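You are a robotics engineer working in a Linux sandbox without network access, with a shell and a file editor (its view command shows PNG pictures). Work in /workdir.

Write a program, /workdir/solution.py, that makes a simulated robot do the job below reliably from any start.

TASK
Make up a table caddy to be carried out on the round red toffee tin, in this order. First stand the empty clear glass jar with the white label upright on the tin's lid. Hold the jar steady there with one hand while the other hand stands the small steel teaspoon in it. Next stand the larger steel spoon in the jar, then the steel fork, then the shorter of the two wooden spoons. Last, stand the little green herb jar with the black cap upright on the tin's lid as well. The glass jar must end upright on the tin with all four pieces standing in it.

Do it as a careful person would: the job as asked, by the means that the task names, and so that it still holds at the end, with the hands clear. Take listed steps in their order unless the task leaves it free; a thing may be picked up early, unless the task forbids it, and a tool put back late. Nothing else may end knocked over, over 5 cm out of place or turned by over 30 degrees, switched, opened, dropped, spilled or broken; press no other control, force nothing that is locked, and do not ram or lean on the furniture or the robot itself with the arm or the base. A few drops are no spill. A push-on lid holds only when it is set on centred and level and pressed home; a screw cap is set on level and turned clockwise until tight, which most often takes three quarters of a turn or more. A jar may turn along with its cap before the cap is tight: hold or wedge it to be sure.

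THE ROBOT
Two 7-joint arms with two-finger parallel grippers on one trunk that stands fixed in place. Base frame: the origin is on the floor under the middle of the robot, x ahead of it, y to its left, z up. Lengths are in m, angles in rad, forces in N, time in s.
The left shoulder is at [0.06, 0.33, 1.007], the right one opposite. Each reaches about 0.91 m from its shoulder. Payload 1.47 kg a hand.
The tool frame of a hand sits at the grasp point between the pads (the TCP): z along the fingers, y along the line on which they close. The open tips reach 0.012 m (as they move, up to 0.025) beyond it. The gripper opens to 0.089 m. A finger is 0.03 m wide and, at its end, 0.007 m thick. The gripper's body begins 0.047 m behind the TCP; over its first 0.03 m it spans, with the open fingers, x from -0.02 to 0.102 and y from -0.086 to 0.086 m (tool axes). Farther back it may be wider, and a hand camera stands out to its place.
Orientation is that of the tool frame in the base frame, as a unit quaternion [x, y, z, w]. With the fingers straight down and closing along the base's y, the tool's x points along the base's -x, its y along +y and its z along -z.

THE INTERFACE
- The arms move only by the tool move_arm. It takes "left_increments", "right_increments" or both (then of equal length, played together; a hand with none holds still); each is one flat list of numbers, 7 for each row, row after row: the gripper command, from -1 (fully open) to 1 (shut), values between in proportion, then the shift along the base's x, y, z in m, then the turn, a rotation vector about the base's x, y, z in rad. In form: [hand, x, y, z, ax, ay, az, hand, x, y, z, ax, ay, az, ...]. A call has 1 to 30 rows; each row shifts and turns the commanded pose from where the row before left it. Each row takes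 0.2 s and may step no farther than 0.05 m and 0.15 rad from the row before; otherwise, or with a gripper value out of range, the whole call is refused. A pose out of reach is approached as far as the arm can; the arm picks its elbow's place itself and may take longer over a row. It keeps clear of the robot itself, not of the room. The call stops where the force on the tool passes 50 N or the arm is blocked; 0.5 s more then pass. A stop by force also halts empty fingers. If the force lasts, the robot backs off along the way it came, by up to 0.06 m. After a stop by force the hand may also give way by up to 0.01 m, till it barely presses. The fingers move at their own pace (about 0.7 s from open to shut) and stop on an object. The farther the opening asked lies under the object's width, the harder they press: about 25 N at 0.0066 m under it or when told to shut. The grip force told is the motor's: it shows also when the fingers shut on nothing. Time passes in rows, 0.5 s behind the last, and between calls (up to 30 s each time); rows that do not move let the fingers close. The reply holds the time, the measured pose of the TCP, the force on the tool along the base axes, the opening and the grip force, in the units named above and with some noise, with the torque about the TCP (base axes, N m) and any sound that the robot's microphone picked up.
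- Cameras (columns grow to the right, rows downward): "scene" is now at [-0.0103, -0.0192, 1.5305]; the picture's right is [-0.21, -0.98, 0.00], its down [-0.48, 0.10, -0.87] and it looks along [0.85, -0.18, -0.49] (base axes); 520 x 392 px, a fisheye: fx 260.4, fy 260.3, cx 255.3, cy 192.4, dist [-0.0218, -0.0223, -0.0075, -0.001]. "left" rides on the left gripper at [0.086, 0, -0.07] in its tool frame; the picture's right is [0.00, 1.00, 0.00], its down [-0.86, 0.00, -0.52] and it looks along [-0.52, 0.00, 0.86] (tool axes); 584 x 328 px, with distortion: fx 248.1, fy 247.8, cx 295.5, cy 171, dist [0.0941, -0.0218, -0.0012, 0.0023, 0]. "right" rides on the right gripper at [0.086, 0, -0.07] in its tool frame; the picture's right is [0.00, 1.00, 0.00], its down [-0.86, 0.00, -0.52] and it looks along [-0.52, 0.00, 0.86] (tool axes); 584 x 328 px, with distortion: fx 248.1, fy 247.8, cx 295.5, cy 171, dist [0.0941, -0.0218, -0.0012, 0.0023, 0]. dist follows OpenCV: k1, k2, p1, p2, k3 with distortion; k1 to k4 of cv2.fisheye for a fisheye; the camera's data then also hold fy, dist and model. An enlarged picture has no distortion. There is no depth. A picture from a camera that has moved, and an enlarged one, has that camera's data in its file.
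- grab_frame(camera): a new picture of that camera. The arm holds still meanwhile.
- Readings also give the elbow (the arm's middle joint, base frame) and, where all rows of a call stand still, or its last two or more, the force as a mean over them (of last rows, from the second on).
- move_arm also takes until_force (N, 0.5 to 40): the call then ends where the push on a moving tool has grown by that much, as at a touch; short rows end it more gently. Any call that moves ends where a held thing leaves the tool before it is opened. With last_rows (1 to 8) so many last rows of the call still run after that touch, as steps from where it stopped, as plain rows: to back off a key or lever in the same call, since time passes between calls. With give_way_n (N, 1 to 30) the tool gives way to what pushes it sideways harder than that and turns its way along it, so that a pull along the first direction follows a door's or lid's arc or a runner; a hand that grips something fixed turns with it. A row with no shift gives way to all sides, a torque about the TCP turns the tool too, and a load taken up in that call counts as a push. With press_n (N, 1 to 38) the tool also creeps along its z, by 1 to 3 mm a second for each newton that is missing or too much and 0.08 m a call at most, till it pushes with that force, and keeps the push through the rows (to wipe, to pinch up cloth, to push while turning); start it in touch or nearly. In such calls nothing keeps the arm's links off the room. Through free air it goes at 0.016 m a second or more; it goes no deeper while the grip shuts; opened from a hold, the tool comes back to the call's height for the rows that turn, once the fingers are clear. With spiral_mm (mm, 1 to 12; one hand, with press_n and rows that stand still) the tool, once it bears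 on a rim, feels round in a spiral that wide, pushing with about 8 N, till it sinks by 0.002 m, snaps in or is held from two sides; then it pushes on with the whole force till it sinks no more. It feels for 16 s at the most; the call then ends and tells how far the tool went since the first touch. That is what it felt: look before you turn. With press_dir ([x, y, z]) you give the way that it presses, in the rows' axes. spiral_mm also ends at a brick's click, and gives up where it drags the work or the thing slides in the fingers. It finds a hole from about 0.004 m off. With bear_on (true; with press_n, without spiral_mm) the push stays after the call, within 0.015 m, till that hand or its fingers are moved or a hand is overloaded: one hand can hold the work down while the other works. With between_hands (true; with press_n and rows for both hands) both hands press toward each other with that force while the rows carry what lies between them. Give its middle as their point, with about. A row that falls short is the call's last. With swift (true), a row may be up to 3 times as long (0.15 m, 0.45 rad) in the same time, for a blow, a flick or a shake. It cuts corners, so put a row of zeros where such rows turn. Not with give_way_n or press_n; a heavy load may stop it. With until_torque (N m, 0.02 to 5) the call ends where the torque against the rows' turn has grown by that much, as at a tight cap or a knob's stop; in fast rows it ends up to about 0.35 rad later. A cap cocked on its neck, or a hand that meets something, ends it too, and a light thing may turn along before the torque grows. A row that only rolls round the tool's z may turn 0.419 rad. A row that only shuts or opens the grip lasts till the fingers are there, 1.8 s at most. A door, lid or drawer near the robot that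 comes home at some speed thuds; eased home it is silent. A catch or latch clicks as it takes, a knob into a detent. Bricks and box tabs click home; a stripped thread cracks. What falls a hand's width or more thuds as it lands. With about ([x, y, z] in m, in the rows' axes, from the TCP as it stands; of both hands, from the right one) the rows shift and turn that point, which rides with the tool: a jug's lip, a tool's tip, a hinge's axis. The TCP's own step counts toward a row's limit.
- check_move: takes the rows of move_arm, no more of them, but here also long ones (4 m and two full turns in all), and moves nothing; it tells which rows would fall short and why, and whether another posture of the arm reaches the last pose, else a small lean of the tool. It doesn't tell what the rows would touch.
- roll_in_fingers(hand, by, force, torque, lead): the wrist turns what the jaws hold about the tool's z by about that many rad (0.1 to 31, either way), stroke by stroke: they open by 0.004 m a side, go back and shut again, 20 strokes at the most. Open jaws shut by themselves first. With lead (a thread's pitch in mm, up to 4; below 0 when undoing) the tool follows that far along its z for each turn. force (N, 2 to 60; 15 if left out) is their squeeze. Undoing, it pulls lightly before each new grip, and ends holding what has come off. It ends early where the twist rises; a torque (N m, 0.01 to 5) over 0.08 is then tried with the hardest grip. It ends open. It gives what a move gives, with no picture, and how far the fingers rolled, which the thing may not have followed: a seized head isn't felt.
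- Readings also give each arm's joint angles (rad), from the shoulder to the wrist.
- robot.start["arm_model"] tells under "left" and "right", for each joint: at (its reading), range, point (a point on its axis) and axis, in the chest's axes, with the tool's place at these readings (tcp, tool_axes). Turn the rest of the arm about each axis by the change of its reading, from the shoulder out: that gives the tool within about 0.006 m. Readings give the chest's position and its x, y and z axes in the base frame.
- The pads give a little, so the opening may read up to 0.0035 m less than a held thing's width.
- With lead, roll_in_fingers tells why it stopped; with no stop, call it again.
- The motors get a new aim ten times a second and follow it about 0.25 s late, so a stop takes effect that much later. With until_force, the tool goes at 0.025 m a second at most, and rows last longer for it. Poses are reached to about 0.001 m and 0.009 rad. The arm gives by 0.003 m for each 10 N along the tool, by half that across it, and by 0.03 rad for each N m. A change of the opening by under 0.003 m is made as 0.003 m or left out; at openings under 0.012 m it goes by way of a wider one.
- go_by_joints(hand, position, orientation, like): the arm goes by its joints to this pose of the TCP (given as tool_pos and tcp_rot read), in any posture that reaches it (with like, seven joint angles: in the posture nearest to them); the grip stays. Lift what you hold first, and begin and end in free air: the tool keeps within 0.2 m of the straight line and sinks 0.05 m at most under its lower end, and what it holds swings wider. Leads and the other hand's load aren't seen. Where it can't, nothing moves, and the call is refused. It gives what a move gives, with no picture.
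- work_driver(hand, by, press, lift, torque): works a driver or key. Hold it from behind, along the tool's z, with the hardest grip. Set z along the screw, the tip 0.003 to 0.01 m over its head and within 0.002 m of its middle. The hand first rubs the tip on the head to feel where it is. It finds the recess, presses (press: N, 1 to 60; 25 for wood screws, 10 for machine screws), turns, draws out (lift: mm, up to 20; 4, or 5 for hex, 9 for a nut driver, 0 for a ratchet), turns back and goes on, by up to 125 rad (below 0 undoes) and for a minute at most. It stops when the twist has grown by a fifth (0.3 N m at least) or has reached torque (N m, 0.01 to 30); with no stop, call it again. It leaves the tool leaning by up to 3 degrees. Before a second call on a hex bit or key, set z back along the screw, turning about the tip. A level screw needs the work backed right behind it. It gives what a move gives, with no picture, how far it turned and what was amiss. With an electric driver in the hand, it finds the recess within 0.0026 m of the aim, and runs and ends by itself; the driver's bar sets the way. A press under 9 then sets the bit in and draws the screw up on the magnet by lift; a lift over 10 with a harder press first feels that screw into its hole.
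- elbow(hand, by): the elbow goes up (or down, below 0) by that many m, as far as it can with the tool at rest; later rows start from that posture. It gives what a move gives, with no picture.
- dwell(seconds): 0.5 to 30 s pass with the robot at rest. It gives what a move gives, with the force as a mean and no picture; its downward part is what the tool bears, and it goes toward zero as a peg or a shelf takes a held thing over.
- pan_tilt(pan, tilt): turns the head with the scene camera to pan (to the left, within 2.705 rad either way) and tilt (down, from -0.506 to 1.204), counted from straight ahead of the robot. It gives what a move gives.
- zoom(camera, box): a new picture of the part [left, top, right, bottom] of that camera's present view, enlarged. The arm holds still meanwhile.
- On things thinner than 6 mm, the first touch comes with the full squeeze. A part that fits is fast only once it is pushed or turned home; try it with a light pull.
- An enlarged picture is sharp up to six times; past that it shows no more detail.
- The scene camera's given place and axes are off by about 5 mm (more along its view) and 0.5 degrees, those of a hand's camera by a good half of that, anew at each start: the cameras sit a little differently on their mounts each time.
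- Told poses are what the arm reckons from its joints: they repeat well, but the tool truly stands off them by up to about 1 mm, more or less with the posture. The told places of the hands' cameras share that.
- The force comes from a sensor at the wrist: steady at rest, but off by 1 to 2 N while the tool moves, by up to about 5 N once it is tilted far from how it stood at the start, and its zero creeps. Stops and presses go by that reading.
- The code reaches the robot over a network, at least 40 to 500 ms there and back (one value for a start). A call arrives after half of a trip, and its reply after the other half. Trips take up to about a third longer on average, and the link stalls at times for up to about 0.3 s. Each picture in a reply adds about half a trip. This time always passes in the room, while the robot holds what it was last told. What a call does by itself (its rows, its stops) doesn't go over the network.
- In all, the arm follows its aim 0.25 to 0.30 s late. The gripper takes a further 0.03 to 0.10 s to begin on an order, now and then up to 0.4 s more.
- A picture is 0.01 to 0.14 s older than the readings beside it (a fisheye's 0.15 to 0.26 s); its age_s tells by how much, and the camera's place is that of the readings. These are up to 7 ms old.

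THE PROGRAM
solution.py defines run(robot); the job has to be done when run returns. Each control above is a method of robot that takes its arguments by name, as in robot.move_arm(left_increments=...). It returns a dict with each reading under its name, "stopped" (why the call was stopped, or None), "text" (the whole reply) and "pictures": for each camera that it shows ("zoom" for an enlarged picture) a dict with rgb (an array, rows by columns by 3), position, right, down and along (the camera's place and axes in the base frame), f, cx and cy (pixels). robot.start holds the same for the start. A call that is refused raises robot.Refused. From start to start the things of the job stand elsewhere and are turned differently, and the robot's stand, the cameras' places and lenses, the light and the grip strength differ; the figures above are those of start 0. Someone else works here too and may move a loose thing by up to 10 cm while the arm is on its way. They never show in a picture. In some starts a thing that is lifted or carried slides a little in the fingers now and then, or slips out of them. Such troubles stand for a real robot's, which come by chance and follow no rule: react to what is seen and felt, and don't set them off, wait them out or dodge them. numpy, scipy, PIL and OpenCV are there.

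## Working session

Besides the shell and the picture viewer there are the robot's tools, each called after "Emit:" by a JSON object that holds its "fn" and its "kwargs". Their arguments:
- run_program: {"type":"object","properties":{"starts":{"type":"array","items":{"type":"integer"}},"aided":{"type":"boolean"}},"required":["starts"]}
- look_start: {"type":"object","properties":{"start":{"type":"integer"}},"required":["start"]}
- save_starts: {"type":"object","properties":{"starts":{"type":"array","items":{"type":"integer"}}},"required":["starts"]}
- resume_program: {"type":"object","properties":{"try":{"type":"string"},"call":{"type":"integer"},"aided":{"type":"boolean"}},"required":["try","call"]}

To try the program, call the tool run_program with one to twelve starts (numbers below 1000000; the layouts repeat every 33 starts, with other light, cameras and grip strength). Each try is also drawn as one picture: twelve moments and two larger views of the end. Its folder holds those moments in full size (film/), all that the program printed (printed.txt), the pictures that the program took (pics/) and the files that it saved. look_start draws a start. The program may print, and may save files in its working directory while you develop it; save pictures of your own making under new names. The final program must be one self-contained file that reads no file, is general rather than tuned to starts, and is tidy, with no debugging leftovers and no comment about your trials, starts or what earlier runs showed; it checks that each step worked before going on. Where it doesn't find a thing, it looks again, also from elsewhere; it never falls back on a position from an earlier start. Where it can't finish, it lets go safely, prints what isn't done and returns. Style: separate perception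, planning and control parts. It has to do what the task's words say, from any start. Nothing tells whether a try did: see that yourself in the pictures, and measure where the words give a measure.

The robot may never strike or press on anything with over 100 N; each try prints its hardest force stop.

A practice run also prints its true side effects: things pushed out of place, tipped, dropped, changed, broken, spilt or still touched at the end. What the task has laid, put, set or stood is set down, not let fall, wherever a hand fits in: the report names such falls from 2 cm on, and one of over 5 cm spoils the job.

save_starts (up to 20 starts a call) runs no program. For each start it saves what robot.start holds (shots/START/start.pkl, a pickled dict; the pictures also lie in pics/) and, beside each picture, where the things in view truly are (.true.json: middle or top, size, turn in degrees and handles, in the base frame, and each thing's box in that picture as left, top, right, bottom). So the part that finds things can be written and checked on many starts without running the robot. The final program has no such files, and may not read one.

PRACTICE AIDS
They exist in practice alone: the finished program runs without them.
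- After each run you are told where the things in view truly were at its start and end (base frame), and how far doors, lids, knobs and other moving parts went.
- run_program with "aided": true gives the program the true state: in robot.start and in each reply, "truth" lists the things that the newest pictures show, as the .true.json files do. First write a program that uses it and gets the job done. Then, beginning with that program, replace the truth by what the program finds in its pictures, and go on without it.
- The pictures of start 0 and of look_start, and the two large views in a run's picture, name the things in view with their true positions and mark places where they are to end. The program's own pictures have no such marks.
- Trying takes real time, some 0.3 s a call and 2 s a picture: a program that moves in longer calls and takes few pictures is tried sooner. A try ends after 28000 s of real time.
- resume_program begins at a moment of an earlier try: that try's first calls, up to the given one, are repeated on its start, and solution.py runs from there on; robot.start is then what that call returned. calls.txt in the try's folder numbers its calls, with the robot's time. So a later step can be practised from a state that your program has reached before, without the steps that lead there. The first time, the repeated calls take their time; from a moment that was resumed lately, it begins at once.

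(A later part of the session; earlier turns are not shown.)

Emit:
{"fn": "run_program", "kwargs": {"starts": [1012,1013,1014,1015,1016,1017,1018,1019,1020,1021,1022,1023], "aided": false}}

```text
start 1012: the program ran to its end; ended at 430 s after 191 calls; force stops 0; side effects: none; picture: runs/030_start1012/film.png
truly, at the start (base frame, m): glass jar middle [0.734, -0.186, 0.967], turned -98.0 degrees; tin of toffees middle [0.48, -0.03, 0.949], turned -90.0 degrees; teaspoon middle [0.564, -0.164, 0.917], turned 172.0 degrees; glass jar top [0.734, -0.186, 0.914], turned -98.0 degrees; spoon middle [0.455, 0.19, 0.919], turned -90.0 degrees; fork middle [0.543, 0.185, 0.921], turned -90.0 degrees; short wooden spoon middle [0.39, 0.2, 0.916], turned 0.0 degrees; spice jar middle [0.373, -0.192, 0.959], turned -106.0 degrees; salt lid middle [0.678, -0.062, 1.048], turned -142.0 degrees; blender plug middle [0.612, 0.107, 0.927], turned -58.0 degrees; salt canister middle [0.678, -0.062, 0.981], turned -142.0 degrees; scouring sponge middle [0.58, 0.36, 0.924]; tomato middle [0.654, 0.324, 0.954], turned 110.0 degrees; lime middle [0.696, 0.262, 0.96], turned -89.0 degrees
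truly, at the end (base frame, m): glass jar middle [0.503, -0.018, 1.045], turned -95.0 degrees; tin of toffees middle [0.48, -0.03, 0.949], turned -90.0 degrees; teaspoon middle [0.517, -0.027, 1.054], turned -133.0 degrees; glass jar top [0.503, -0.018, 0.992], turned -95.0 degrees; spoon middle [0.514, -0.039, 1.079], turned 116.0 degrees; fork middle [0.502, -0.032, 1.077], turned 112.0 degrees; short wooden spoon middle [0.521, -0.036, 1.105], turned 24.0 degrees; spice jar middle [0.455, -0.078, 1.037], turned -122.0 degrees; front left ring knob middle [0.364, -0.402, 0.812], turned to 0.0 degrees (shut 0.0, open 180.0); front right ring knob middle [0.364, -0.474, 0.812], turned to 0.0 degrees (shut 0.0, open 180.0); scouring sponge middle [0.58, 0.36, 0.924]; rear left ring knob middle [0.364, -0.546, 0.812], turned to 0.0 degrees (shut 0.0, open 180.0); apricot middle [0.643, 0.366, 0.949], turned -90.0 degrees; tomato middle [0.654, 0.324, 0.954], turned 110.0 degrees; rear right ring knob middle [0.364, -0.618, 0.812], turned to 0.0 degrees (shut 0.0, open 180.0); tomato middle [0.67, 0.408, 0.955], turned 160.0 degrees
truly, parts that move: cutlery drawer slides from 0 (shut) to 370 (open) mm: 0 at the start, 0 to 0 on the way, 0 at the end; front left ring knob turns from 0 (shut) to 180 (open) degrees: 0 at the start, 0 to 0 on the way, 0 at the end; front right ring knob turns from 0 (shut) to 180 (open) degrees: 0 at the start, 0 to 0 on the way, 0 at the end; rear left ring knob turns from 0 (shut) to 180 (open) degrees: 0 at the start, 0 to 0 on the way, 0 at the end; rear right ring knob turns from 0 (shut) to 180 (open) degrees: 0 at the start, 0 to 0 on the way, 0 at the end; blender button slides from 0 (shut) to 2 (open) mm: -0 at the start, -0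 to -0 on the way, -0 at the end; utensil drawer slides from 0 (shut) to 370 (open) mm: 0 at the start, 0 to 0 on the way, 0 at the end
Setback: the right hand lost its load.
The caddy is made up.

start 1013: the program ran to its end; ended at 490 s after 205 calls; force stops 0; side effects: none; picture: runs/030_start1013/film.png
truly, at the start (base frame, m): glass jar middle [0.681, -0.173, 0.967], turned -174.0 degrees; tin of toffees middle [0.48, -0.03, 0.949], turned -90.0 degrees; teaspoon middle [0.53, -0.18, 0.917], turned 0.0 degrees; glass jar top [0.681, -0.173, 0.914], turned -174.0 degrees; spoon middle [0.455, 0.19, 0.919], turned -90.0 degrees; fork middle [0.52, 0.2, 0.921], turned -90.0 degrees; short wooden spoon middle [0.39, 0.2, 0.916], turned 0.0 degrees; spice jar middle [0.417, -0.182, 0.959], turned 77.0 degrees; blender plug middle [0.612, 0.107, 0.927], turned -58.0 degrees; salt lid middle [0.678, -0.062, 1.048], turned -142.0 degrees; scouring sponge middle [0.58, 0.36, 0.924]; tomato middle [0.654, 0.324, 0.954], turned 110.0 degrees; salt canister middle [0.678, -0.062, 0.981], turned -142.0 degrees; lime middle [0.696, 0.262, 0.96], turned -89.0 degrees; courgette middle [0.731, 0.182, 0.95], turned -90.0 degrees
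truly, at the end (base frame, m): glass jar middle [0.507, -0.007, 1.045], turned 180.0 degrees; tin of toffees middle [0.48, -0.03, 0.949], turned -90.0 degrees; teaspoon middle [0.52, -0.011, 1.054], turned -109.0 degrees; glass jar top [0.507, -0.006, 0.992], turned 180.0 degrees; spoon middle [0.516, -0.028, 1.078], turned 146.0 degrees; fork middle [0.508, -0.02, 1.077], turned 113.0 degrees; short wooden spoon middle [0.515, -0.029, 1.107], turned 37.0 degrees; spice jar middle [0.46, -0.08, 1.037], turned 73.0 degrees; front left ring knob middle [0.364, -0.402, 0.812], turned to 0.0 degrees (shut 0.0, open 180.0); scouring sponge middle [0.58, 0.36, 0.924]; front right ring knob middle [0.364, -0.474, 0.812], turned to 0.0 degrees (shut 0.0, open 180.0); rear left ring knob middle [0.364, -0.546, 0.812], turned to 0.0 degrees (shut 0.0, open 180.0); apricot middle [0.643, 0.366, 0.949], turned -90.0 degrees; tomato middle [0.654, 0.324, 0.954], turned 110.0 degrees; tomato middle [0.67, 0.407, 0.955], turned 160.0 degrees; rear right ring knob middle [0.364, -0.618, 0.812], turned to 0.0 degrees (shut 0.0, open 180.0)
truly, parts that move: cutlery drawer slides from 0 (shut) to 370 (open) mm: 0 at the start, 0 to 0 on the way, 0 at the end; front left ring knob turns from 0 (shut) to 180 (open) degrees: 0 at the start, 0 to 0 on the way, 0 at the end; front right ring knob turns from 0 (shut) to 180 (open) degrees: 0 at the start, 0 to 0 on the way, 0 at the end; rear left ring knob turns from 0 (shut) to 180 (open) degrees: 0 at the start, 0 to 0 on the way, 0 at the end; rear right ring knob turns from 0 (shut) to 180 (open) degrees: 0 at the start, 0 to 0 on the way, 0 at the end; blender button slides from 0 (shut) to 2 (open) mm: -0 at the start, -0 to -0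 on the way, -0 at the end; utensil drawer slides from 0 (shut) to 370 (open) mm: 0 at the start, 0 to 0 on the way, 0 at the end
Setback: the right hand lost its load.
The caddy is made up.

start 1014: the program ran to its end; ended at 448 s after 184 calls; force stops 0; side effects: none; picture: runs/030_start1014/film.png
truly, at the start (base frame, m): glass jar middle [0.69, -0.183, 0.967], turned 30.0 degrees; tin of toffees middle [0.48, -0.03, 0.949], turned -90.0 degrees; teaspoon middle [0.547, -0.178, 0.917], turned -174.0 degrees; glass jar top [0.69, -0.183, 0.914], turned 30.0 degrees; spoon middle [0.455, 0.19, 0.919], turned -90.0 degrees; fork middle [0.52, 0.2, 0.921], turned -90.0 degrees; short wooden spoon middle [0.39, 0.2, 0.916], turned 0.0 degrees; spice jar middle [0.382, -0.173, 0.959], turned 151.0 degrees; blender plug middle [0.612, 0.107, 0.927], turned -58.0 degrees; salt lid middle [0.678, -0.062, 1.048], turned -142.0 degrees; salt canister middle [0.678, -0.062, 0.981], turned -142.0 degrees; scouring sponge middle [0.58, 0.36, 0.924]; tomato middle [0.654, 0.324, 0.954], turned 110.0 degrees; lime middle [0.696, 0.262, 0.96], turned -89.0 degrees
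truly, at the end (base frame, m): glass jar middle [0.504, 0.018, 1.045], turned 23.0 degrees; tin of toffees middle [0.48, -0.03, 0.949], turned -90.0 degrees; teaspoon middle [0.514, 0.014, 1.053], turned -106.0 degrees; glass jar top [0.504, 0.018, 0.992], turned 23.0 degrees; spoon middle [0.512, -0.003, 1.078], turned 157.0 degrees; fork middle [0.505, 0.005, 1.078], turned 116.0 degrees; short wooden spoon middle [0.519, -0.002, 1.107], turned 20.0 degrees; spice jar middle [0.457, -0.079, 1.037], turned 150.0 degrees; front left ring knob middle [0.364, -0.402, 0.812], turned to 0.0 degrees (shut 0.0, open 180.0); scouring sponge middle [0.58, 0.36, 0.924]; front right ring knob middle [0.364, -0.474, 0.812], turned to 0.0 degrees (shut 0.0, open 180.0); rear left ring knob middle [0.364, -0.546, 0.812], turned to 0.0 degrees (shut 0.0, open 180.0); apricot middle [0.643, 0.366, 0.949], turned -90.0 degrees; tomato middle [0.654, 0.324, 0.954], turned 110.0 degrees; tomato middle [0.67, 0.408, 0.955], turned 160.0 degrees; rear right ring knob middle [0.364, -0.618, 0.812], turned to 0.0 degrees (shut 0.0, open 180.0)
truly, parts that move: hood fan button slides from 0 (shut) to 2 (open) mm: -0 at the start, -0 to -0 on the way, -0 at the end; front left ring knob turns from 0 (shut) to 180 (open) degrees: 0 at the start, 0 to 0 on the way, 0 at the end; front right ring knob turns from 0 (shut) to 180 (open) degrees: 0 at the start, 0 to 0 on the way, 0 at the end; rear left ring knob turns from 0 (shut) to 180 (open) degrees: 0 at the start, 0 to 0 on the way, 0 at the end; rear right ring knob turns from 0 (shut) to 180 (open) degrees: 0 at the start, 0 to 0 on the way, 0 at the end; blender button slides from 0 (shut) to 2 (open) mm: -0 at the start, -0 to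 -0 on the way, -0 at the end; utensil drawer slides from 0 (shut) to 370 (open) mm: 0 at the start, 0 to 0 on the way, 0 at the end; cutlery drawer slides from 0 (shut) to 370 (open) mm: 0 at the start, 0 to 0 on the way, 0 at the end
Setback: the fingers did not get down beside the spoon.
The caddy is made up.

start 1015: the program ran to its end; ended at 428 s after 178 calls; force stops 0; side effects: none; picture: runs/030_start1015/film.png
truly, at the start (base frame, m): glass jar middle [0.643, -0.186, 0.967], turned -145.0 degrees; tin of toffees middle [0.43, -0.03, 0.949], turned -90.0 degrees; teaspoon middle [0.48, -0.18, 0.917], turned 0.0 degrees; glass jar top [0.643, -0.186, 0.914], turned -145.0 degrees; spoon middle [0.405, 0.19, 0.919], turned -90.0 degrees; fork middle [0.47, 0.2, 0.921], turned -90.0 degrees; short wooden spoon middle [0.34, 0.2, 0.916], turned 0.0 degrees; spice jar middle [0.328, -0.167, 0.959], turned 142.0 degrees; tomato middle [0.707, 0.19, 1.12], turned 61.0 degrees; tomato middle [0.71, 0.251, 1.122], turned 9.0 degrees; blender plug middle [0.562, 0.107, 0.927], turned -58.0 degrees; salt lid middle [0.628, -0.062, 1.048], turned -142.0 degrees; tomato middle [0.604, 0.324, 0.954], turned 110.0 degrees; lime middle [0.646, 0.262, 0.96], turned -89.0 degrees; scouring sponge middle [0.53, 0.36, 0.924]; tomato middle [0.735, 0.316, 1.121], turned -40.0 degrees
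truly, at the end (base frame, m): glass jar middle [0.455, -0.006, 1.045], turned -158.0 degrees; tin of toffees middle [0.43, -0.03, 0.949], turned -90.0 degrees; teaspoon middle [0.465, -0.015, 1.054], turned -126.0 degrees; glass jar top [0.455, -0.006, 0.992], turned -158.0 degrees; spoon middle [0.458, -0.028, 1.078], turned 144.0 degrees; fork middle [0.457, -0.017, 1.078], turned 104.0 degrees; short wooden spoon middle [0.47, -0.023, 1.108], turned 25.0 degrees; spice jar middle [0.409, -0.08, 1.037], turned 134.0 degrees; scouring sponge middle [0.53, 0.36, 0.924]; apricot middle [0.593, 0.366, 0.949], turned -90.0 degrees; front left ring knob middle [0.314, -0.402, 0.812], turned to 0.0 degrees (shut 0.0, open 180.0); front right ring knob middle [0.314, -0.474, 0.812], turned to 0.0 degrees (shut 0.0, open 180.0); tomato middle [0.62, 0.407, 0.955], turned 160.0 degrees; tomato middle [0.604, 0.324, 0.954], turned 110.0 degrees; rear left ring knob middle [0.314, -0.546, 0.812], turned to 0.0 degrees (shut 0.0, open 180.0); rear right ring knob middle [0.314, -0.618, 0.812], turned to 0.0 degrees (shut 0.0, open 180.0)
truly, parts that move: hood fan button slides from 0 (shut) to 2 (open) mm: -0 at the start, -0 to -0 on the way, -0 at the end; hood light button slides from 0 (shut) to 2 (open) mm: -0 at the start, -0 to -0 on the way, -0 at the end; front left ring knob turns from 0 (shut) to 180 (open) degrees: 0 at the start, 0 to 0 on the way, 0 at the end; front right ring knob turns from 0 (shut) to 180 (open) degrees: 0 at the start, 0 to 0 on the way, 0 at the end; rear left ring knob turns from 0 (shut) to 180 (open) degrees: 0 at the start, 0 to 0 on the way, 0 at the end; rear right ring knob turns from 0 (shut) to 180 (open) degrees: 0 at the start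, 0 to 0 on the way, 0 at the end; blender button slides from 0 (shut) to 2 (open) mm: -0 at the start, -0 to -0 on the way, -0 at the end; utensil drawer slides from 0 (shut) to 370 (open) mm: 0 at the start, 0 to 0 on the way, 0 at the end
The caddy is made up.

start 1016: the program ran to its end; ended at 438 s after 176 calls; force stops 0; side effects: none; picture: runs/030_start1016/film.png
truly, at the start (base frame, m): glass jar middle [0.71, -0.165, 0.967], turned 177.0 degrees; tin of toffees middle [0.48, -0.03, 0.949], turned -90.0 degrees; teaspoon middle [0.586, -0.191, 0.917], turned 148.0 degrees; glass jar top [0.71, -0.165, 0.914], turned 177.0 degrees; spoon middle [0.455, 0.19, 0.919], turned -90.0 degrees; fork middle [0.52, 0.2, 0.921], turned -90.0 degrees; short wooden spoon middle [0.39, 0.2, 0.916], turned 0.0 degrees; spice jar middle [0.466, -0.158, 0.959], turned -95.0 degrees; salt lid middle [0.678, -0.062, 1.048], turned -142.0 degrees
truly, at the end (base frame, m): glass jar middle [0.493, 0.01, 1.045], turned 174.0 degrees; tin of toffees middle [0.48, -0.03, 0.949], turned -90.0 degrees; teaspoon middle [0.505, 0.006, 1.053], turned -107.0 degrees; glass jar top [0.493, 0.01, 0.992], turned 174.0 degrees; spoon middle [0.5, -0.014, 1.077], turned 155.0 degrees; fork middle [0.493, -0.004, 1.077], turned 104.0 degrees; short wooden spoon middle [0.506, -0.012, 1.104], turned 23.0 degrees; spice jar middle [0.459, -0.072, 1.037], turned -91.0 degrees; front left ring knob middle [0.364, -0.402, 0.812], turned to 0.0 degrees (shut 0.0, open 180.0); scouring sponge middle [0.58, 0.36, 0.924]; front right ring knob middle [0.364, -0.474, 0.812], turned to 0.0 degrees (shut 0.0, open 180.0); rear left ring knob middle [0.364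, -0.546, 0.812], turned to 0.0 degrees (shut 0.0, open 180.0); apricot middle [0.643, 0.366, 0.949], turned -90.0 degrees; tomato middle [0.654, 0.324, 0.954], turned 110.0 degrees; tomato middle [0.67, 0.408, 0.955], turned 160.0 degrees; rear right ring knob middle [0.364, -0.618, 0.812], turned to 0.0 degrees (shut 0.0, open 180.0)
truly, parts that move: hood fan button slides from 0 (shut) to 2 (open) mm: -0 at the start, -0 to -0 on the way, -0 at the end; hood light button slides from 0 (shut) to 2 (open) mm: -0 at the start, -0 to -0 on the way, -0 at the end; front left ring knob turns from 0 (shut) to 180 (open) degrees: 0 at the start, 0 to 0 on the way, 0 at the end; front right ring knob turns from 0 (shut) to 180 (open) degrees: 0 at the start, 0 to 0 on the way, 0 at the end; rear left ring knob turns from 0 (shut) to 180 (open) degrees: 0 at the start, 0 to 0 on the way, 0 at the end; rear right ring knob turns from 0 (shut) to 180 (open) degrees: 0 at the start, 0 to 0 on the way, 0 at the end; blender button slides from 0 (shut) to 2 (open) mm: -0 at the start, -0 to -0 on the way, -0 at the end; utensil drawer slides from 0 (shut) to 370 (open) mm: 0 at the start, 0 to 0 on the way, 0 at the end
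The caddy is made up.

start 1017: the program ran to its end; ended at 370 s after 160 calls; force stops 0; side effects: none; picture: runs/030_start1017/film.png
truly, at the start (base frame, m): glass jar middle [0.734, -0.236, 0.967], turned -98.0 degrees; tin of toffees middle [0.49, -0.099, 0.949], turned -172.0 degrees; teaspoon middle [0.546, -0.247, 0.917], turned 174.0 degrees; spoon middle [0.455, 0.14, 0.919], turned -90.0 degrees; fork middle [0.51, 0.171, 0.921], turned -87.0 degrees; short wooden spoon middle [0.39, 0.15, 0.916], turned 0.0 degrees; spice jar middle [0.374, -0.25, 0.959], turned 147.0 degrees; salt lid middle [0.678, -0.112, 1.048], turned -142.0 degrees; salt canister middle [0.678, -0.112, 0.981], turned -142.0 degrees
truly, at the end (base frame, m): glass jar middle [0.507, -0.085, 1.045], turned -96.0 degrees; tin of toffees middle [0.49, -0.099, 0.949], turned -172.0 degrees; teaspoon middle [0.513, -0.095, 1.054], turned -147.0 degrees; glass jar top [0.507, -0.085, 0.992], turned -96.0 degrees; spoon middle [0.518, -0.103, 1.077], turned 126.0 degrees; fork middle [0.503, -0.094, 1.08], turned 108.0 degrees; short wooden spoon middle [0.523, -0.103, 1.107], turned 22.0 degrees; spice jar middle [0.451, -0.136, 1.037], turned 145.0 degrees; front left ring knob middle [0.364, -0.452, 0.812], turned to 0.0 degrees (shut 0.0, open 180.0); front right ring knob middle [0.364, -0.524, 0.812], turned to 0.0 degrees (shut 0.0, open 180.0); scouring sponge middle [0.58, 0.31, 0.924]; rear left ring knob middle [0.364, -0.596, 0.812], turned to 0.0 degrees (shut 0.0, open 180.0); apricot middle [0.643, 0.316, 0.949], turned -90.0 degrees; tomato middle [0.67, 0.358, 0.955], turned 160.0 degrees; tomato middle [0.654, 0.274, 0.954],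 turned 110.0 degrees; rear right ring knob middle [0.364, -0.668, 0.812], turned to 0.0 degrees (shut 0.0, open 180.0)
truly, parts that move: cutlery drawer slides from 0 (shut) to 370 (open) mm: 0 at the start, 0 to 0 on the way, 0 at the end; front left ring knob turns from 0 (shut) to 180 (open) degrees: 0 at the start, 0 to 0 on the way, 0 at the end; front right ring knob turns from 0 (shut) to 180 (open) degrees: 0 at the start, 0 to 0 on the way, 0 at the end; rear left ring knob turns from 0 (shut) to 180 (open) degrees: 0 at the start, 0 to 0 on the way, 0 at the end; rear right ring knob turns from 0 (shut) to 180 (open) degrees: 0 at the start, 0 to 0 on the way, 0 at the end; blender button slides from 0 (shut) to 2 (open) mm: -0 at the start, -0 to -0 on the way, -0 at the end; utensil drawer slides from 0 (shut) to 370 (open) mm: 0 at the start, 0 to 0 on the way, 0 at the end
Setback: the right hand lost its load.
The caddy is made up.

start 1018: the program ran to its end; ended at 360 s after 158 calls; force stops 0; side effects: none; picture: runs/030_start1018/film.png
truly, at the start (base frame, m): glass jar middle [0.684, -0.136, 0.967], turned -98.0 degrees; tin of toffees middle [0.43, 0.02, 0.949], turned -90.0 degrees; teaspoon middle [0.528, -0.14, 0.917], turned -170.0 degrees; glass jar top [0.684, -0.136, 0.914], turned -98.0 degrees; spoon middle [0.405, 0.24, 0.919], turned -90.0 degrees; fork middle [0.471, 0.231, 0.921], turned 81.0 degrees; short wooden spoon middle [0.34, 0.25, 0.916], turned 0.0 degrees; spice jar middle [0.34, -0.148, 0.959], turned -59.0 degrees; salt lid middle [0.628, -0.012, 1.048], turned -142.0 degrees; blender plug middle [0.562, 0.157, 0.927], turned -58.0 degrees; salt canister middle [0.628, -0.012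, 0.981], turned -142.0 degrees; tomato middle [0.707, 0.24, 1.12], turned 61.0 degrees; tomato middle [0.71, 0.301, 1.122], turned 9.0 degrees; slotted wooden block middle [0.696, 0.105, 1.008], turned -90.0 degrees; courgette middle [0.681, 0.232, 0.95], turned -90.0 degrees; lime middle [0.646, 0.312, 0.96], turned -89.0 degrees
truly, at the end (base frame, m): glass jar middle [0.453, 0.029, 1.045], turned -95.0 degrees; tin of toffees middle [0.43, 0.02, 0.949], turned -90.0 degrees; teaspoon middle [0.463, 0.016, 1.056], turned -143.0 degrees; glass jar top [0.453, 0.029, 0.992], turned -95.0 degrees; spoon middle [0.462, 0.008, 1.078], turned 117.0 degrees; fork middle [0.451, 0.017, 1.078], turned 111.0 degrees; short wooden spoon middle [0.471, 0.009, 1.104], turned 20.0 degrees; spice jar middle [0.393, -0.019, 1.037], turned -102.0 degrees; scouring sponge middle [0.53, 0.41, 0.924]; apricot middle [0.593, 0.416, 0.949], turned -90.0 degrees; front right ring knob middle [0.314, -0.424, 0.812], turned to 0.0 degrees (shut 0.0, open 180.0); tomato middle [0.604, 0.374, 0.954], turned 110.0 degrees; front left ring knob middle [0.314, -0.352, 0.812], turned to 0.0 degrees (shut 0.0, open 180.0); rear left ring knob middle [0.314, -0.496, 0.812], turned to 0.0 degrees (shut 0.0, open 180.0); tomato middle [0.62, 0.457, 0.955], turned 160.0 degrees; rear right ring knob middle [0.314, -0.568, 0.812], turned to 0.0 degrees (shut 0.0, open 180.0)
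truly, parts that move: hood fan button slides from 0 (shut) to 2 (open) mm: -0 at the start, -0 to -0 on the way, -0 at the end; front right ring knob turns from 0 (shut) to 180 (open) degrees: 0 at the start, 0 to 0 on the way, 0 at the end; front left ring knob turns from 0 (shut) to 180 (open) degrees: 0 at the start, 0 to 0 on the way, 0 at the end; rear left ring knob turns from 0 (shut) to 180 (open) degrees: 0 at the start, 0 to 0 on the way, 0 at the end; rear right ring knob turns from 0 (shut) to 180 (open) degrees: 0 at the start, 0 to 0 on the way, 0 at the end; blender button slides from 0 (shut) to 2 (open) mm: -0 at the start, -0 to -0 on the way, -0 at the end; utensil drawer slides from 0 (shut) to 370 (open) mm: 0 at the start, 0 to 0 on the way, 0 at the end
The caddy is made up.

start 1019: the program ran to its end; ended at 400 s after 173 calls; force stops 0; side effects: none; picture: runs/030_start1019/film.png
truly, at the start (base frame, m): glass jar middle [0.644, -0.114, 0.967], turned 177.0 degrees; tin of toffees middle [0.461, 0.012, 0.949], turned 88.0 degrees; teaspoon middle [0.455, -0.146, 0.917], turned -16.0 degrees; glass jar top [0.644, -0.114, 0.914], turned 177.0 degrees; spoon middle [0.405, 0.24, 0.919], turned -90.0 degrees; fork middle [0.47, 0.25, 0.921], turned -90.0 degrees; short wooden spoon middle [0.34, 0.25, 0.916], turned 0.0 degrees; spice jar middle [0.325, -0.087, 0.959], turned -24.0 degrees; salt lid middle [0.628, -0.012, 1.048], turned -142.0 degrees
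truly, at the end (base frame, m): glass jar middle [0.464, 0.041, 1.045], turned 176.0 degrees; tin of toffees middle [0.461, 0.012, 0.949], turned 88.0 degrees; teaspoon middle [0.463, 0.048, 1.052], turned 31.0 degrees; glass jar top [0.464, 0.041, 0.992], turned 176.0 degrees; spoon middle [0.472, 0.018, 1.078], turned 146.0 degrees; fork middle [0.458, 0.025, 1.079], turned 106.0 degrees; short wooden spoon middle [0.485, 0.019, 1.106], turned 29.0 degrees; spice jar middle [0.439, -0.039, 1.037], turned -28.0 degrees; scouring sponge middle [0.53, 0.41, 0.924]; apricot middle [0.593, 0.416, 0.949], turned -90.0 degrees; front right ring knob middle [0.314, -0.424, 0.812], turned to 0.0 degrees (shut 0.0, open 180.0); tomato middle [0.604, 0.374, 0.954], turned 110.0 degrees; front left ring knob middle [0.314, -0.352, 0.812], turned to 0.0 degrees (shut 0.0, open 180.0); rear left ring knob middle [0.314, -0.496, 0.812], turned to 0.0 degrees (shut 0.0, open 180.0); tomato middle [0.62, 0.457, 0.955], turned 160.0 degrees; rear right ring knob middle [0.314, -0.568, 0.812], turned to 0.0 degrees (shut 0.0, open 180.0)
truly, parts that move: front right ring knob turns from 0 (shut) to 180 (open) degrees: 0 at the start, 0 to 0 on the way, 0 at the end; front left ring knob turns from 0 (shut) to 180 (open) degrees: 0 at the start, 0 to 0 on the way, 0 at the end; rear left ring knob turns from 0 (shut) to 180 (open) degrees: 0 at the start, 0 to 0 on the way, 0 at the end; rear right ring knob turns from 0 (shut) to 180 (open) degrees: 0 at the start, 0 to 0 on the way, 0 at the end; blender button slides from 0 (shut) to 2 (open) mm: -0 at the start, -0 to -0 on the way, -0 at the end; utensil drawer slides from 0 (shut) to 370 (open) mm: 0 at the start, 0 to 0 on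 the way, 0 at the end
The caddy is made up.

start 1020: the program ran to its end; ended at 407 s after 180 calls; force stops 0; side effects: none; picture: runs/030_start1020/film.png
truly, at the start (base frame, m): glass jar middle [0.746, -0.231, 0.967], turned 23.0 degrees; tin of toffees middle [0.53, -0.08, 0.949], turned -90.0 degrees; teaspoon middle [0.58, -0.23, 0.917], turned 0.0 degrees; glass jar top [0.746, -0.231, 0.914], turned 23.0 degrees; spoon middle [0.505, 0.14, 0.919], turned -90.0 degrees; fork middle [0.565, 0.128, 0.921], turned 85.0 degrees; short wooden spoon middle [0.44, 0.15, 0.916], turned 0.0 degrees; spice jar middle [0.435, -0.258, 0.959], turned -171.0 degrees; blender plug middle [0.662, 0.057, 0.927], turned -58.0 degrees; salt lid middle [0.728, -0.112, 1.048], turned -142.0 degrees; scouring sponge middle [0.63, 0.31, 0.924]; tomato middle [0.704, 0.274, 0.954], turned 110.0 degrees; salt canister middle [0.728, -0.112, 0.981], turned -142.0 degrees; lime middle [0.746, 0.212, 0.96], turned -89.0 degrees
truly, at the end (base frame, m): glass jar middle [0.552, -0.049, 1.045], turned 18.0 degrees; tin of toffees middle [0.53, -0.08, 0.949], turned -90.0 degrees; teaspoon middle [0.565, -0.052, 1.054], turned -104.0 degrees; glass jar top [0.552, -0.049, 0.992], turned 18.0 degrees; spoon middle [0.565, -0.068, 1.077], turned 167.0 degrees; fork middle [0.552, -0.065, 1.077], turned 118.0 degrees; short wooden spoon middle [0.566, -0.071, 1.106], turned 30.0 degrees; spice jar middle [0.509, -0.131, 1.037], turned -168.0 degrees; front left ring knob middle [0.414, -0.452, 0.812], turned to 0.0 degrees (shut 0.0, open 180.0); front right ring knob middle [0.414, -0.524, 0.812], turned to 0.0 degrees (shut 0.0, open 180.0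); rear left ring knob middle [0.414, -0.596, 0.812], turned to 0.0 degrees (shut 0.0, open 180.0); scouring sponge middle [0.63, 0.31, 0.924]; apricot middle [0.693, 0.316, 0.949], turned -90.0 degrees; rear right ring knob middle [0.414, -0.668, 0.812], turned to 0.0 degrees (shut 0.0, open 180.0); tomato middle [0.72, 0.357, 0.955], turned 160.0 degrees; tomato middle [0.704, 0.274, 0.954], turned 110.0 degrees
truly, parts that move: front left ring knob turns from 0 (shut) to 180 (open) degrees: 0 at the start, 0 to 0 on the way, 0 at the end; front right ring knob turns from 0 (shut) to 180 (open) degrees: 0 at the start, 0 to 0 on the way, 0 at the end; rear left ring knob turns from 0 (shut) to 180 (open) degrees: 0 at the start, 0 to 0 on the way, 0 at the end; rear right ring knob turns from 0 (shut) to 180 (open) degrees: 0 at the start, 0 to 0 on the way, 0 at the end; utensil drawer slides from 0 (shut) to 370 (open) mm: 0 at the start, 0 to 0 on the way, 0 at the end; blender button slides from 0 (shut) to 2 (open) mm: -0 at the start, -0 to -0 on the way, -0 at the end
The caddy is made up.

start 1021: the program ran to its end; ended at 444 s after 159 calls; force stops 0; side effects: none; picture: runs/030_start1021/film.png
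truly, at the start (base frame, m): glass jar middle [0.734, -0.186, 0.967], turned -98.0 degrees; tin of toffees middle [0.48, -0.03, 0.949], turned -90.0 degrees; teaspoon middle [0.582, -0.198, 0.917], turned -171.0 degrees; glass jar top [0.734, -0.186, 0.914], turned -98.0 degrees; spoon middle [0.455, 0.19, 0.919], turned -90.0 degrees; fork middle [0.52, 0.2, 0.921], turned -90.0 degrees; short wooden spoon middle [0.39, 0.2, 0.916], turned 0.0 degrees; spice jar middle [0.45, -0.158, 0.959], turned 176.0 degrees; blender plug middle [0.612, 0.107, 0.927], turned -58.0 degrees; salt lid middle [0.678, -0.062, 1.048], turned -142.0 degrees; scouring sponge middle [0.58, 0.36, 0.924]; tomato middle [0.654, 0.324, 0.954], turned 110.0 degrees; lime middle [0.696, 0.262, 0.96], turned -89.0 degrees; apricot middle [0.643, 0.366, 0.949], turned -90.0 degrees; salt canister middle [0.678, -0.062, 0.981], turned -142.0 degrees; courgette middle [0.731, 0.182, 0.95], turned -90.0 degrees
truly, at the end (base frame, m): glass jar middle [0.514, -0.001, 1.045], turned -96.0 degrees; tin of toffees middle [0.48, -0.03, 0.949], turned -90.0 degrees; teaspoon middle [0.524, -0.008, 1.053], turned -124.0 degrees; glass jar top [0.514, -0.001, 0.992], turned -96.0 degrees; spoon middle [0.527, -0.021, 1.078], turned 141.0 degrees; fork middle [0.511, -0.016, 1.077], turned 109.0 degrees; short wooden spoon middle [0.528, -0.023, 1.104], turned 29.0 degrees; spice jar middle [0.458, -0.079, 1.037], turned 169.0 degrees; front left ring knob middle [0.364, -0.402, 0.812], turned to 0.0 degrees (shut 0.0, open 180.0); scouring sponge middle [0.58, 0.36, 0.924]; front right ring knob middle [0.364, -0.474, 0.812], turned to 0.0 degrees (shut 0.0, open 180.0); rear left ring knob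 middle [0.364, -0.546, 0.812], turned to 0.0 degrees (shut 0.0, open 180.0); apricot middle [0.643, 0.366, 0.949], turned -90.0 degrees; tomato middle [0.654, 0.324, 0.954], turned 110.0 degrees; tomato middle [0.67, 0.407, 0.955], turned 160.0 degrees; rear right ring knob middle [0.364, -0.618, 0.812], turned to 0.0 degrees (shut 0.0, open 180.0)
truly, parts that move: cutlery drawer slides from 0 (shut) to 370 (open) mm: 0 at the start, 0 to 0 on the way, 0 at the end; front left ring knob turns from 0 (shut) to 180 (open) degrees: 0 at the start, 0 to 0 on the way, 0 at the end; front right ring knob turns from 0 (shut) to 180 (open) degrees: 0 at the start, 0 to 0 on the way, 0 at the end; rear left ring knob turns from 0 (shut) to 180 (open) degrees: 0 at the start, 0 to 0 on the way, 0 at the end; rear right ring knob turns from 0 (shut) to 180 (open) degrees: 0 at the start, 0 to 0 on the way, 0 at the end; blender button slides from 0 (shut) to 2 (open) mm: -0 at the start, -0 to -0 on the way, -0 at the end; utensil drawer slides from 0 (shut) to 370 (open) mm: 0 at the start, 0 to 0 on the way, 0 at the end
The caddy is made up.

start 1022: the program ran to its end; ended at 431 s after 178 calls; force stops 0; side effects: none; picture: runs/030_start1022/film.png
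truly, at the start (base frame, m): glass jar middle [0.745, -0.192, 0.967], turned 41.0 degrees; tin of toffees middle [0.53, -0.03, 0.949], turned -90.0 degrees; teaspoon middle [0.58, -0.18, 0.917], turned 0.0 degrees; glass jar top [0.745, -0.192, 0.914], turned 41.0 degrees; spoon middle [0.508, 0.255, 0.919], turned -92.0 degrees; fork middle [0.57, 0.2, 0.921], turned -90.0 degrees; short wooden spoon middle [0.44, 0.2, 0.916], turned 0.0 degrees; spice jar middle [0.471, -0.183, 0.959], turned 95.0 degrees; blender plug middle [0.662, 0.107, 0.927], turned -58.0 degrees; salt lid middle [0.728, -0.062, 1.048], turned -142.0 degrees
truly, at the end (base frame, m): glass jar middle [0.562, 0.003, 1.045], turned 24.0 degrees; tin of toffees middle [0.53, -0.03, 0.949], turned -90.0 degrees; teaspoon middle [0.571, 0.002, 1.053], turned -93.0 degrees; glass jar top [0.562, 0.003, 0.992], turned 24.0 degrees; spoon middle [0.57, -0.02, 1.079], turned 155.0 degrees; fork middle [0.564, -0.01, 1.078], turned 114.0 degrees; short wooden spoon middle [0.575, -0.017, 1.107], turned 27.0 degrees; spice jar middle [0.509, -0.08, 1.037], turned 97.0 degrees; front left ring knob middle [0.414, -0.402, 0.812], turned to 0.0 degrees (shut 0.0, open 180.0); front right ring knob middle [0.414, -0.474, 0.812], turned to 0.0 degrees (shut 0.0, open 180.0); rear left ring knob middle [0.414, -0.546, 0.812], turned to 0.0 degrees (shut 0.0, open 180.0); scouring sponge middle [0.63, 0.36, 0.924]; rear right ring knob middle [0.414, -0.618, 0.812], turned to 0.0 degrees (shut 0.0, open 180.0); apricot middle [0.693, 0.366, 0.949], turned -90.0 degrees; tomato middle [0.704, 0.324, 0.954], turned 110.0 degrees; tomato middle [0.72, 0.408, 0.955], turned 160.0 degrees
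truly, parts that move: front left ring knob turns from 0 (shut) to 180 (open) degrees: 0 at the start, 0 to 0 on the way, 0 at the end; front right ring knob turns from 0 (shut) to 180 (open) degrees: 0 at the start, 0 to 0 on the way, 0 at the end; rear left ring knob turns from 0 (shut) to 180 (open) degrees: 0 at the start, 0 to 0 on the way, 0 at the end; rear right ring knob turns from 0 (shut) to 180 (open) degrees: 0 at the start, 0 to 0 on the way, 0 at the end; utensil drawer slides from 0 (shut) to 370 (open) mm: 0 at the start, 0 to 0 on the way, 0 at the end; blender button slides from 0 (shut) to 2 (open) mm: -0 at the start, -0 to -0 on the way, -0 at the end; cutlery drawer slides from 0 (shut) to 370 (open) mm: 0 at the start, 0 to 0 on the way, 0 at the end
The caddy is made up.

start 1023: the program ran to its end; ended at 603 s after 222 calls; force stops 0; side effects: none; picture: runs/030_start1023/film.png
truly, at the start (base frame, m): glass jar middle [0.746, -0.23, 0.967], turned 6.0 degrees; tin of toffees middle [0.53, -0.08, 0.949], turned -90.0 degrees; teaspoon middle [0.58, -0.23, 0.917], turned 0.0 degrees; glass jar top [0.746, -0.23, 0.914], turned 6.0 degrees; spoon middle [0.505, 0.14, 0.919], turned -90.0 degrees; fork middle [0.57, 0.15, 0.921], turned -90.0 degrees; short wooden spoon middle [0.44, 0.15, 0.916], turned 0.0 degrees; spice jar middle [0.434, -0.219, 0.959], turned 141.0 degrees; blender plug middle [0.662, 0.057, 0.927], turned -58.0 degrees; scouring sponge middle [0.63, 0.31, 0.924]; tomato middle [0.704, 0.274, 0.954], turned 110.0 degrees; salt lid middle [0.728, -0.112, 1.048], turned -142.0 degrees; tomato middle [0.807, 0.14, 1.12], turned 61.0 degrees; lime middle [0.746, 0.212, 0.96], turned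 -89.0 degrees; apricot middle [0.693, 0.316, 0.949], turned -90.0 degrees
truly, at the end (base frame, m): glass jar middle [0.55, -0.067, 1.045], turned 1.0 degrees; tin of toffees middle [0.53, -0.08, 0.949], turned -90.0 degrees; teaspoon middle [0.564, -0.073, 1.053], turned -123.0 degrees; glass jar top [0.55, -0.067, 0.992], turned 1.0 degrees; spoon middle [0.564, -0.086, 1.078], turned 133.0 degrees; fork middle [0.543, -0.082, 1.077], turned 99.0 degrees; short wooden spoon middle [0.566, -0.088, 1.106], turned 26.0 degrees; spice jar middle [0.5, -0.124, 1.037], turned 143.0 degrees; front left ring knob middle [0.414, -0.452, 0.812], turned to 0.0 degrees (shut 0.0, open 180.0); front right ring knob middle [0.414, -0.524, 0.812], turned to 0.0 degrees (shut 0.0, open 180.0); rear left ring knob middle [0.414, -0.596, 0.812], turned to 0.0 degrees (shut 0.0, open 180.0); scouring sponge middle [0.63, 0.31, 0.924]; rear right ring knob middle [0.414, -0.668, 0.812], turned to 0.0 degrees (shut 0.0, open 180.0); apricot middle [0.693, 0.316, 0.949], turned -90.0 degrees; tomato middle [0.72, 0.357, 0.955], turned 160.0 degrees; tomato middle [0.704, 0.274, 0.954], turned 110.0 degrees
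truly, parts that move: front left ring knob turns from 0 (shut) to 180 (open) degrees: 0 at the start, 0 to 0 on the way, 0 at the end; front right ring knob turns from 0 (shut) to 180 (open) degrees: 0 at the start, 0 to 0 on the way, 0 at the end; rear left ring knob turns from 0 (shut) to 180 (open) degrees: 0 at the start, 0 to 0 on the way, 0 at the end; rear right ring knob turns from 0 (shut) to 180 (open) degrees: 0 at the start, 0 to 0 on the way, 0 at the end; blender button slides from 0 (shut) to 2 (open) mm: -0 at the start, -0 to -0 on the way, -0 at the end; utensil drawer slides from 0 (shut) to 370 (open) mm: 0 at the start, 0 to 0 on the way, 0 at the end
Setback: the glass jar has moved.
Setback: the right hand lost its load.
The caddy is made up.
```

```bash
cd /workdir; ls runs/030_start1012 runs/030_start1012/film; for s in 1012 1013 1014 1017 1023; do echo == $s; cat runs/030_start$s/printed.txt; done; head -5 runs/030_start1017/calls.txt | cut -c1-200
```

```text
runs/030_start1012:
calls.txt
film
film.png
pics
printed.txt
solution.py

runs/030_start1012/film:
00_0s.png
01_14s.png
02_66s.png
03_87s.png
04_105s.png
05_141s.png
06_169s.png
07_216s.png
08_257s.png
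09_304s.png
10_380s.png
11_430s.png
== 1012
Setback: the right hand lost its load.
The caddy is made up.
== 1013
Setback: the right hand lost its load.
The caddy is made up.
== 1014
Setback: the fingers did not get down beside the spoon.
The caddy is made up.
== 1017
Setback: the right hand lost its load.
The caddy is made up.
== 1023
Setback: the glass jar has moved.
Setback: the right hand lost its load.
The caddy is made up.
1 1.5 s pan_tilt
2 1.6 s grab_frame
3 8.3 s move_arm
4 9.2 s move_arm
5 15.6 s move_arm
```

View /workdir/runs/030_start1017/film.png

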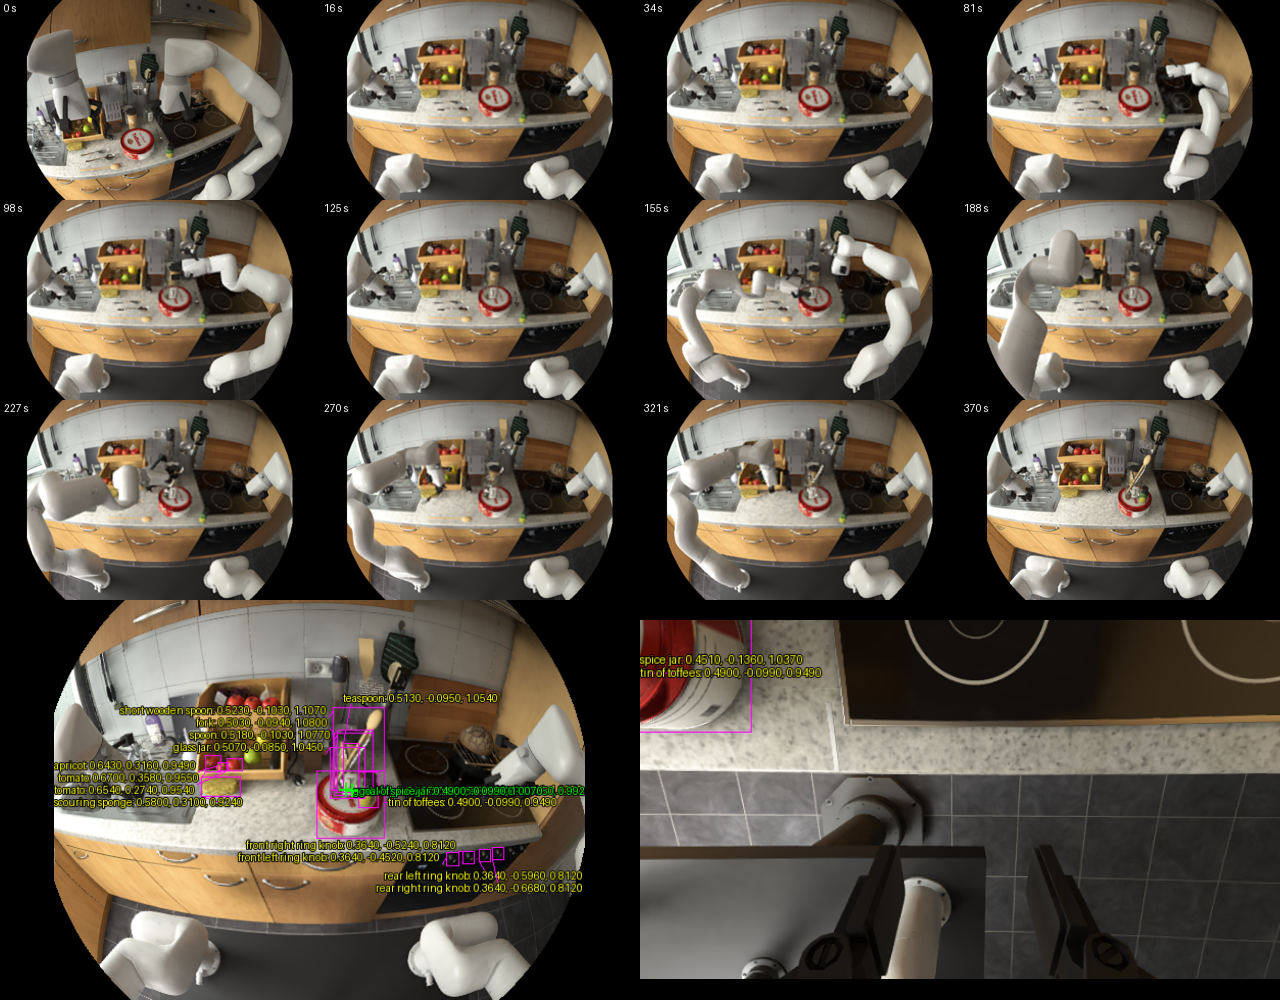

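```bash
cd /workdir; ls runs/030_start1017/pics | tail -12; sed -n 1,30p dev/raw.py; cat > /tmp/m.py <<'EOF'
import glob,json,cv2,numpy as np
ims=[]
for s in range(1012,1024):
    fs=sorted(glob.glob(f'/workdir/runs/030_start{s}/pics/*zoom*.png')+glob.glob(f'/workdir/runs/030_start{s}/pics/*zoom*.jpg'))
    im=cv2.imread(fs[-1]); im=cv2.resize(im,(400,400)); cv2.putText(im,str(s),(5,25),0,0.8,(0,255,255),2); ims.append(im)
cv2.imwrite('/workdir/dev/ends030.png',np.vstack([np.hstack(ims[i:i+4]) for i in (0,4,8)]))
EOF
python3 /tmp/m.py
```

```text
177_zoom.json
177_zoom.png
183_zoom.json
183_zoom.png
184_zoom.json
184_zoom.png
190_zoom.json
190_zoom.png
191_zoom.json
191_zoom.png
192_zoom.json
192_zoom.png
"""views of an unlogged run"""
import sys,glob,json
from common import *
import sol
from sol import *
def rawpic(run,n):
    return load(glob.glob(f'/workdir/runs/{run}/pics/{n:03d}_zoom.png')[0][:-4])
CAMAX=np.array([[0,1,0],[-0.855,0,-0.5186],[-0.5186,0,0.855]])
class Raw:
    def __init__(s,run,tin):
        s.run=run; s.ns=[int(f.split('/')[-1][:3]) for f in sorted(glob.glob(f'/workdir/runs/{run}/pics/*_zoom.png'))]
        s.cams={'left':HandCamera(),'right':HandCamera()}
        v=View(rawpic(run,s.ns[0])); g=best_of(sightings([v],tin,[tin.spot])).thing
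        a,b=[unit(x.spot+0.078*UP-v.place) for x in (g,tin)]; s.head=Rotation.from_rotvec(np.cross(a,b)).as_matrix()
        s.first=[s.headview(n) for n in s.ns[:2]]
    def headview(s,n,earlier=None):
        v=View(rawpic(s.run,n)); v.box=np.zeros(4); v.earlier=earlier or v; v.axes=v.axes@s.head.T; return v
    def hand(s,n,side,gap=0.0888):
        p=rawpic(s.run,n); A=np.array([p['right'],p['down'],p['along']]); axes=Rotation.from_matrix(A.T@CAMAX).as_matrix()
        return s.cams[side].view(p,np.array(p['position'])-axes@CAMERA,axes,gap,True)
def explain(view,thing):
    parts=parts_of(view,thing,120); out=[]
    for names,layer,w,level in cues_for(view,thing):
        m=[means_along(view,parts[n],layer,np.zeros((1,3)),0.0006) for n in names.split(', ')]
        out.append('%s/%s %.1f'%(names[:14],layer.__name__[:5],w*np.min([a-level*b for a,b in m])))
    return '; '.join(out)
def tx(t): return 'None' if t is None else '%s(%.3f %.3f %.2f|%.0f)'%(t.what.name,*t.spot,np.degrees(t.yaw)%360)
```

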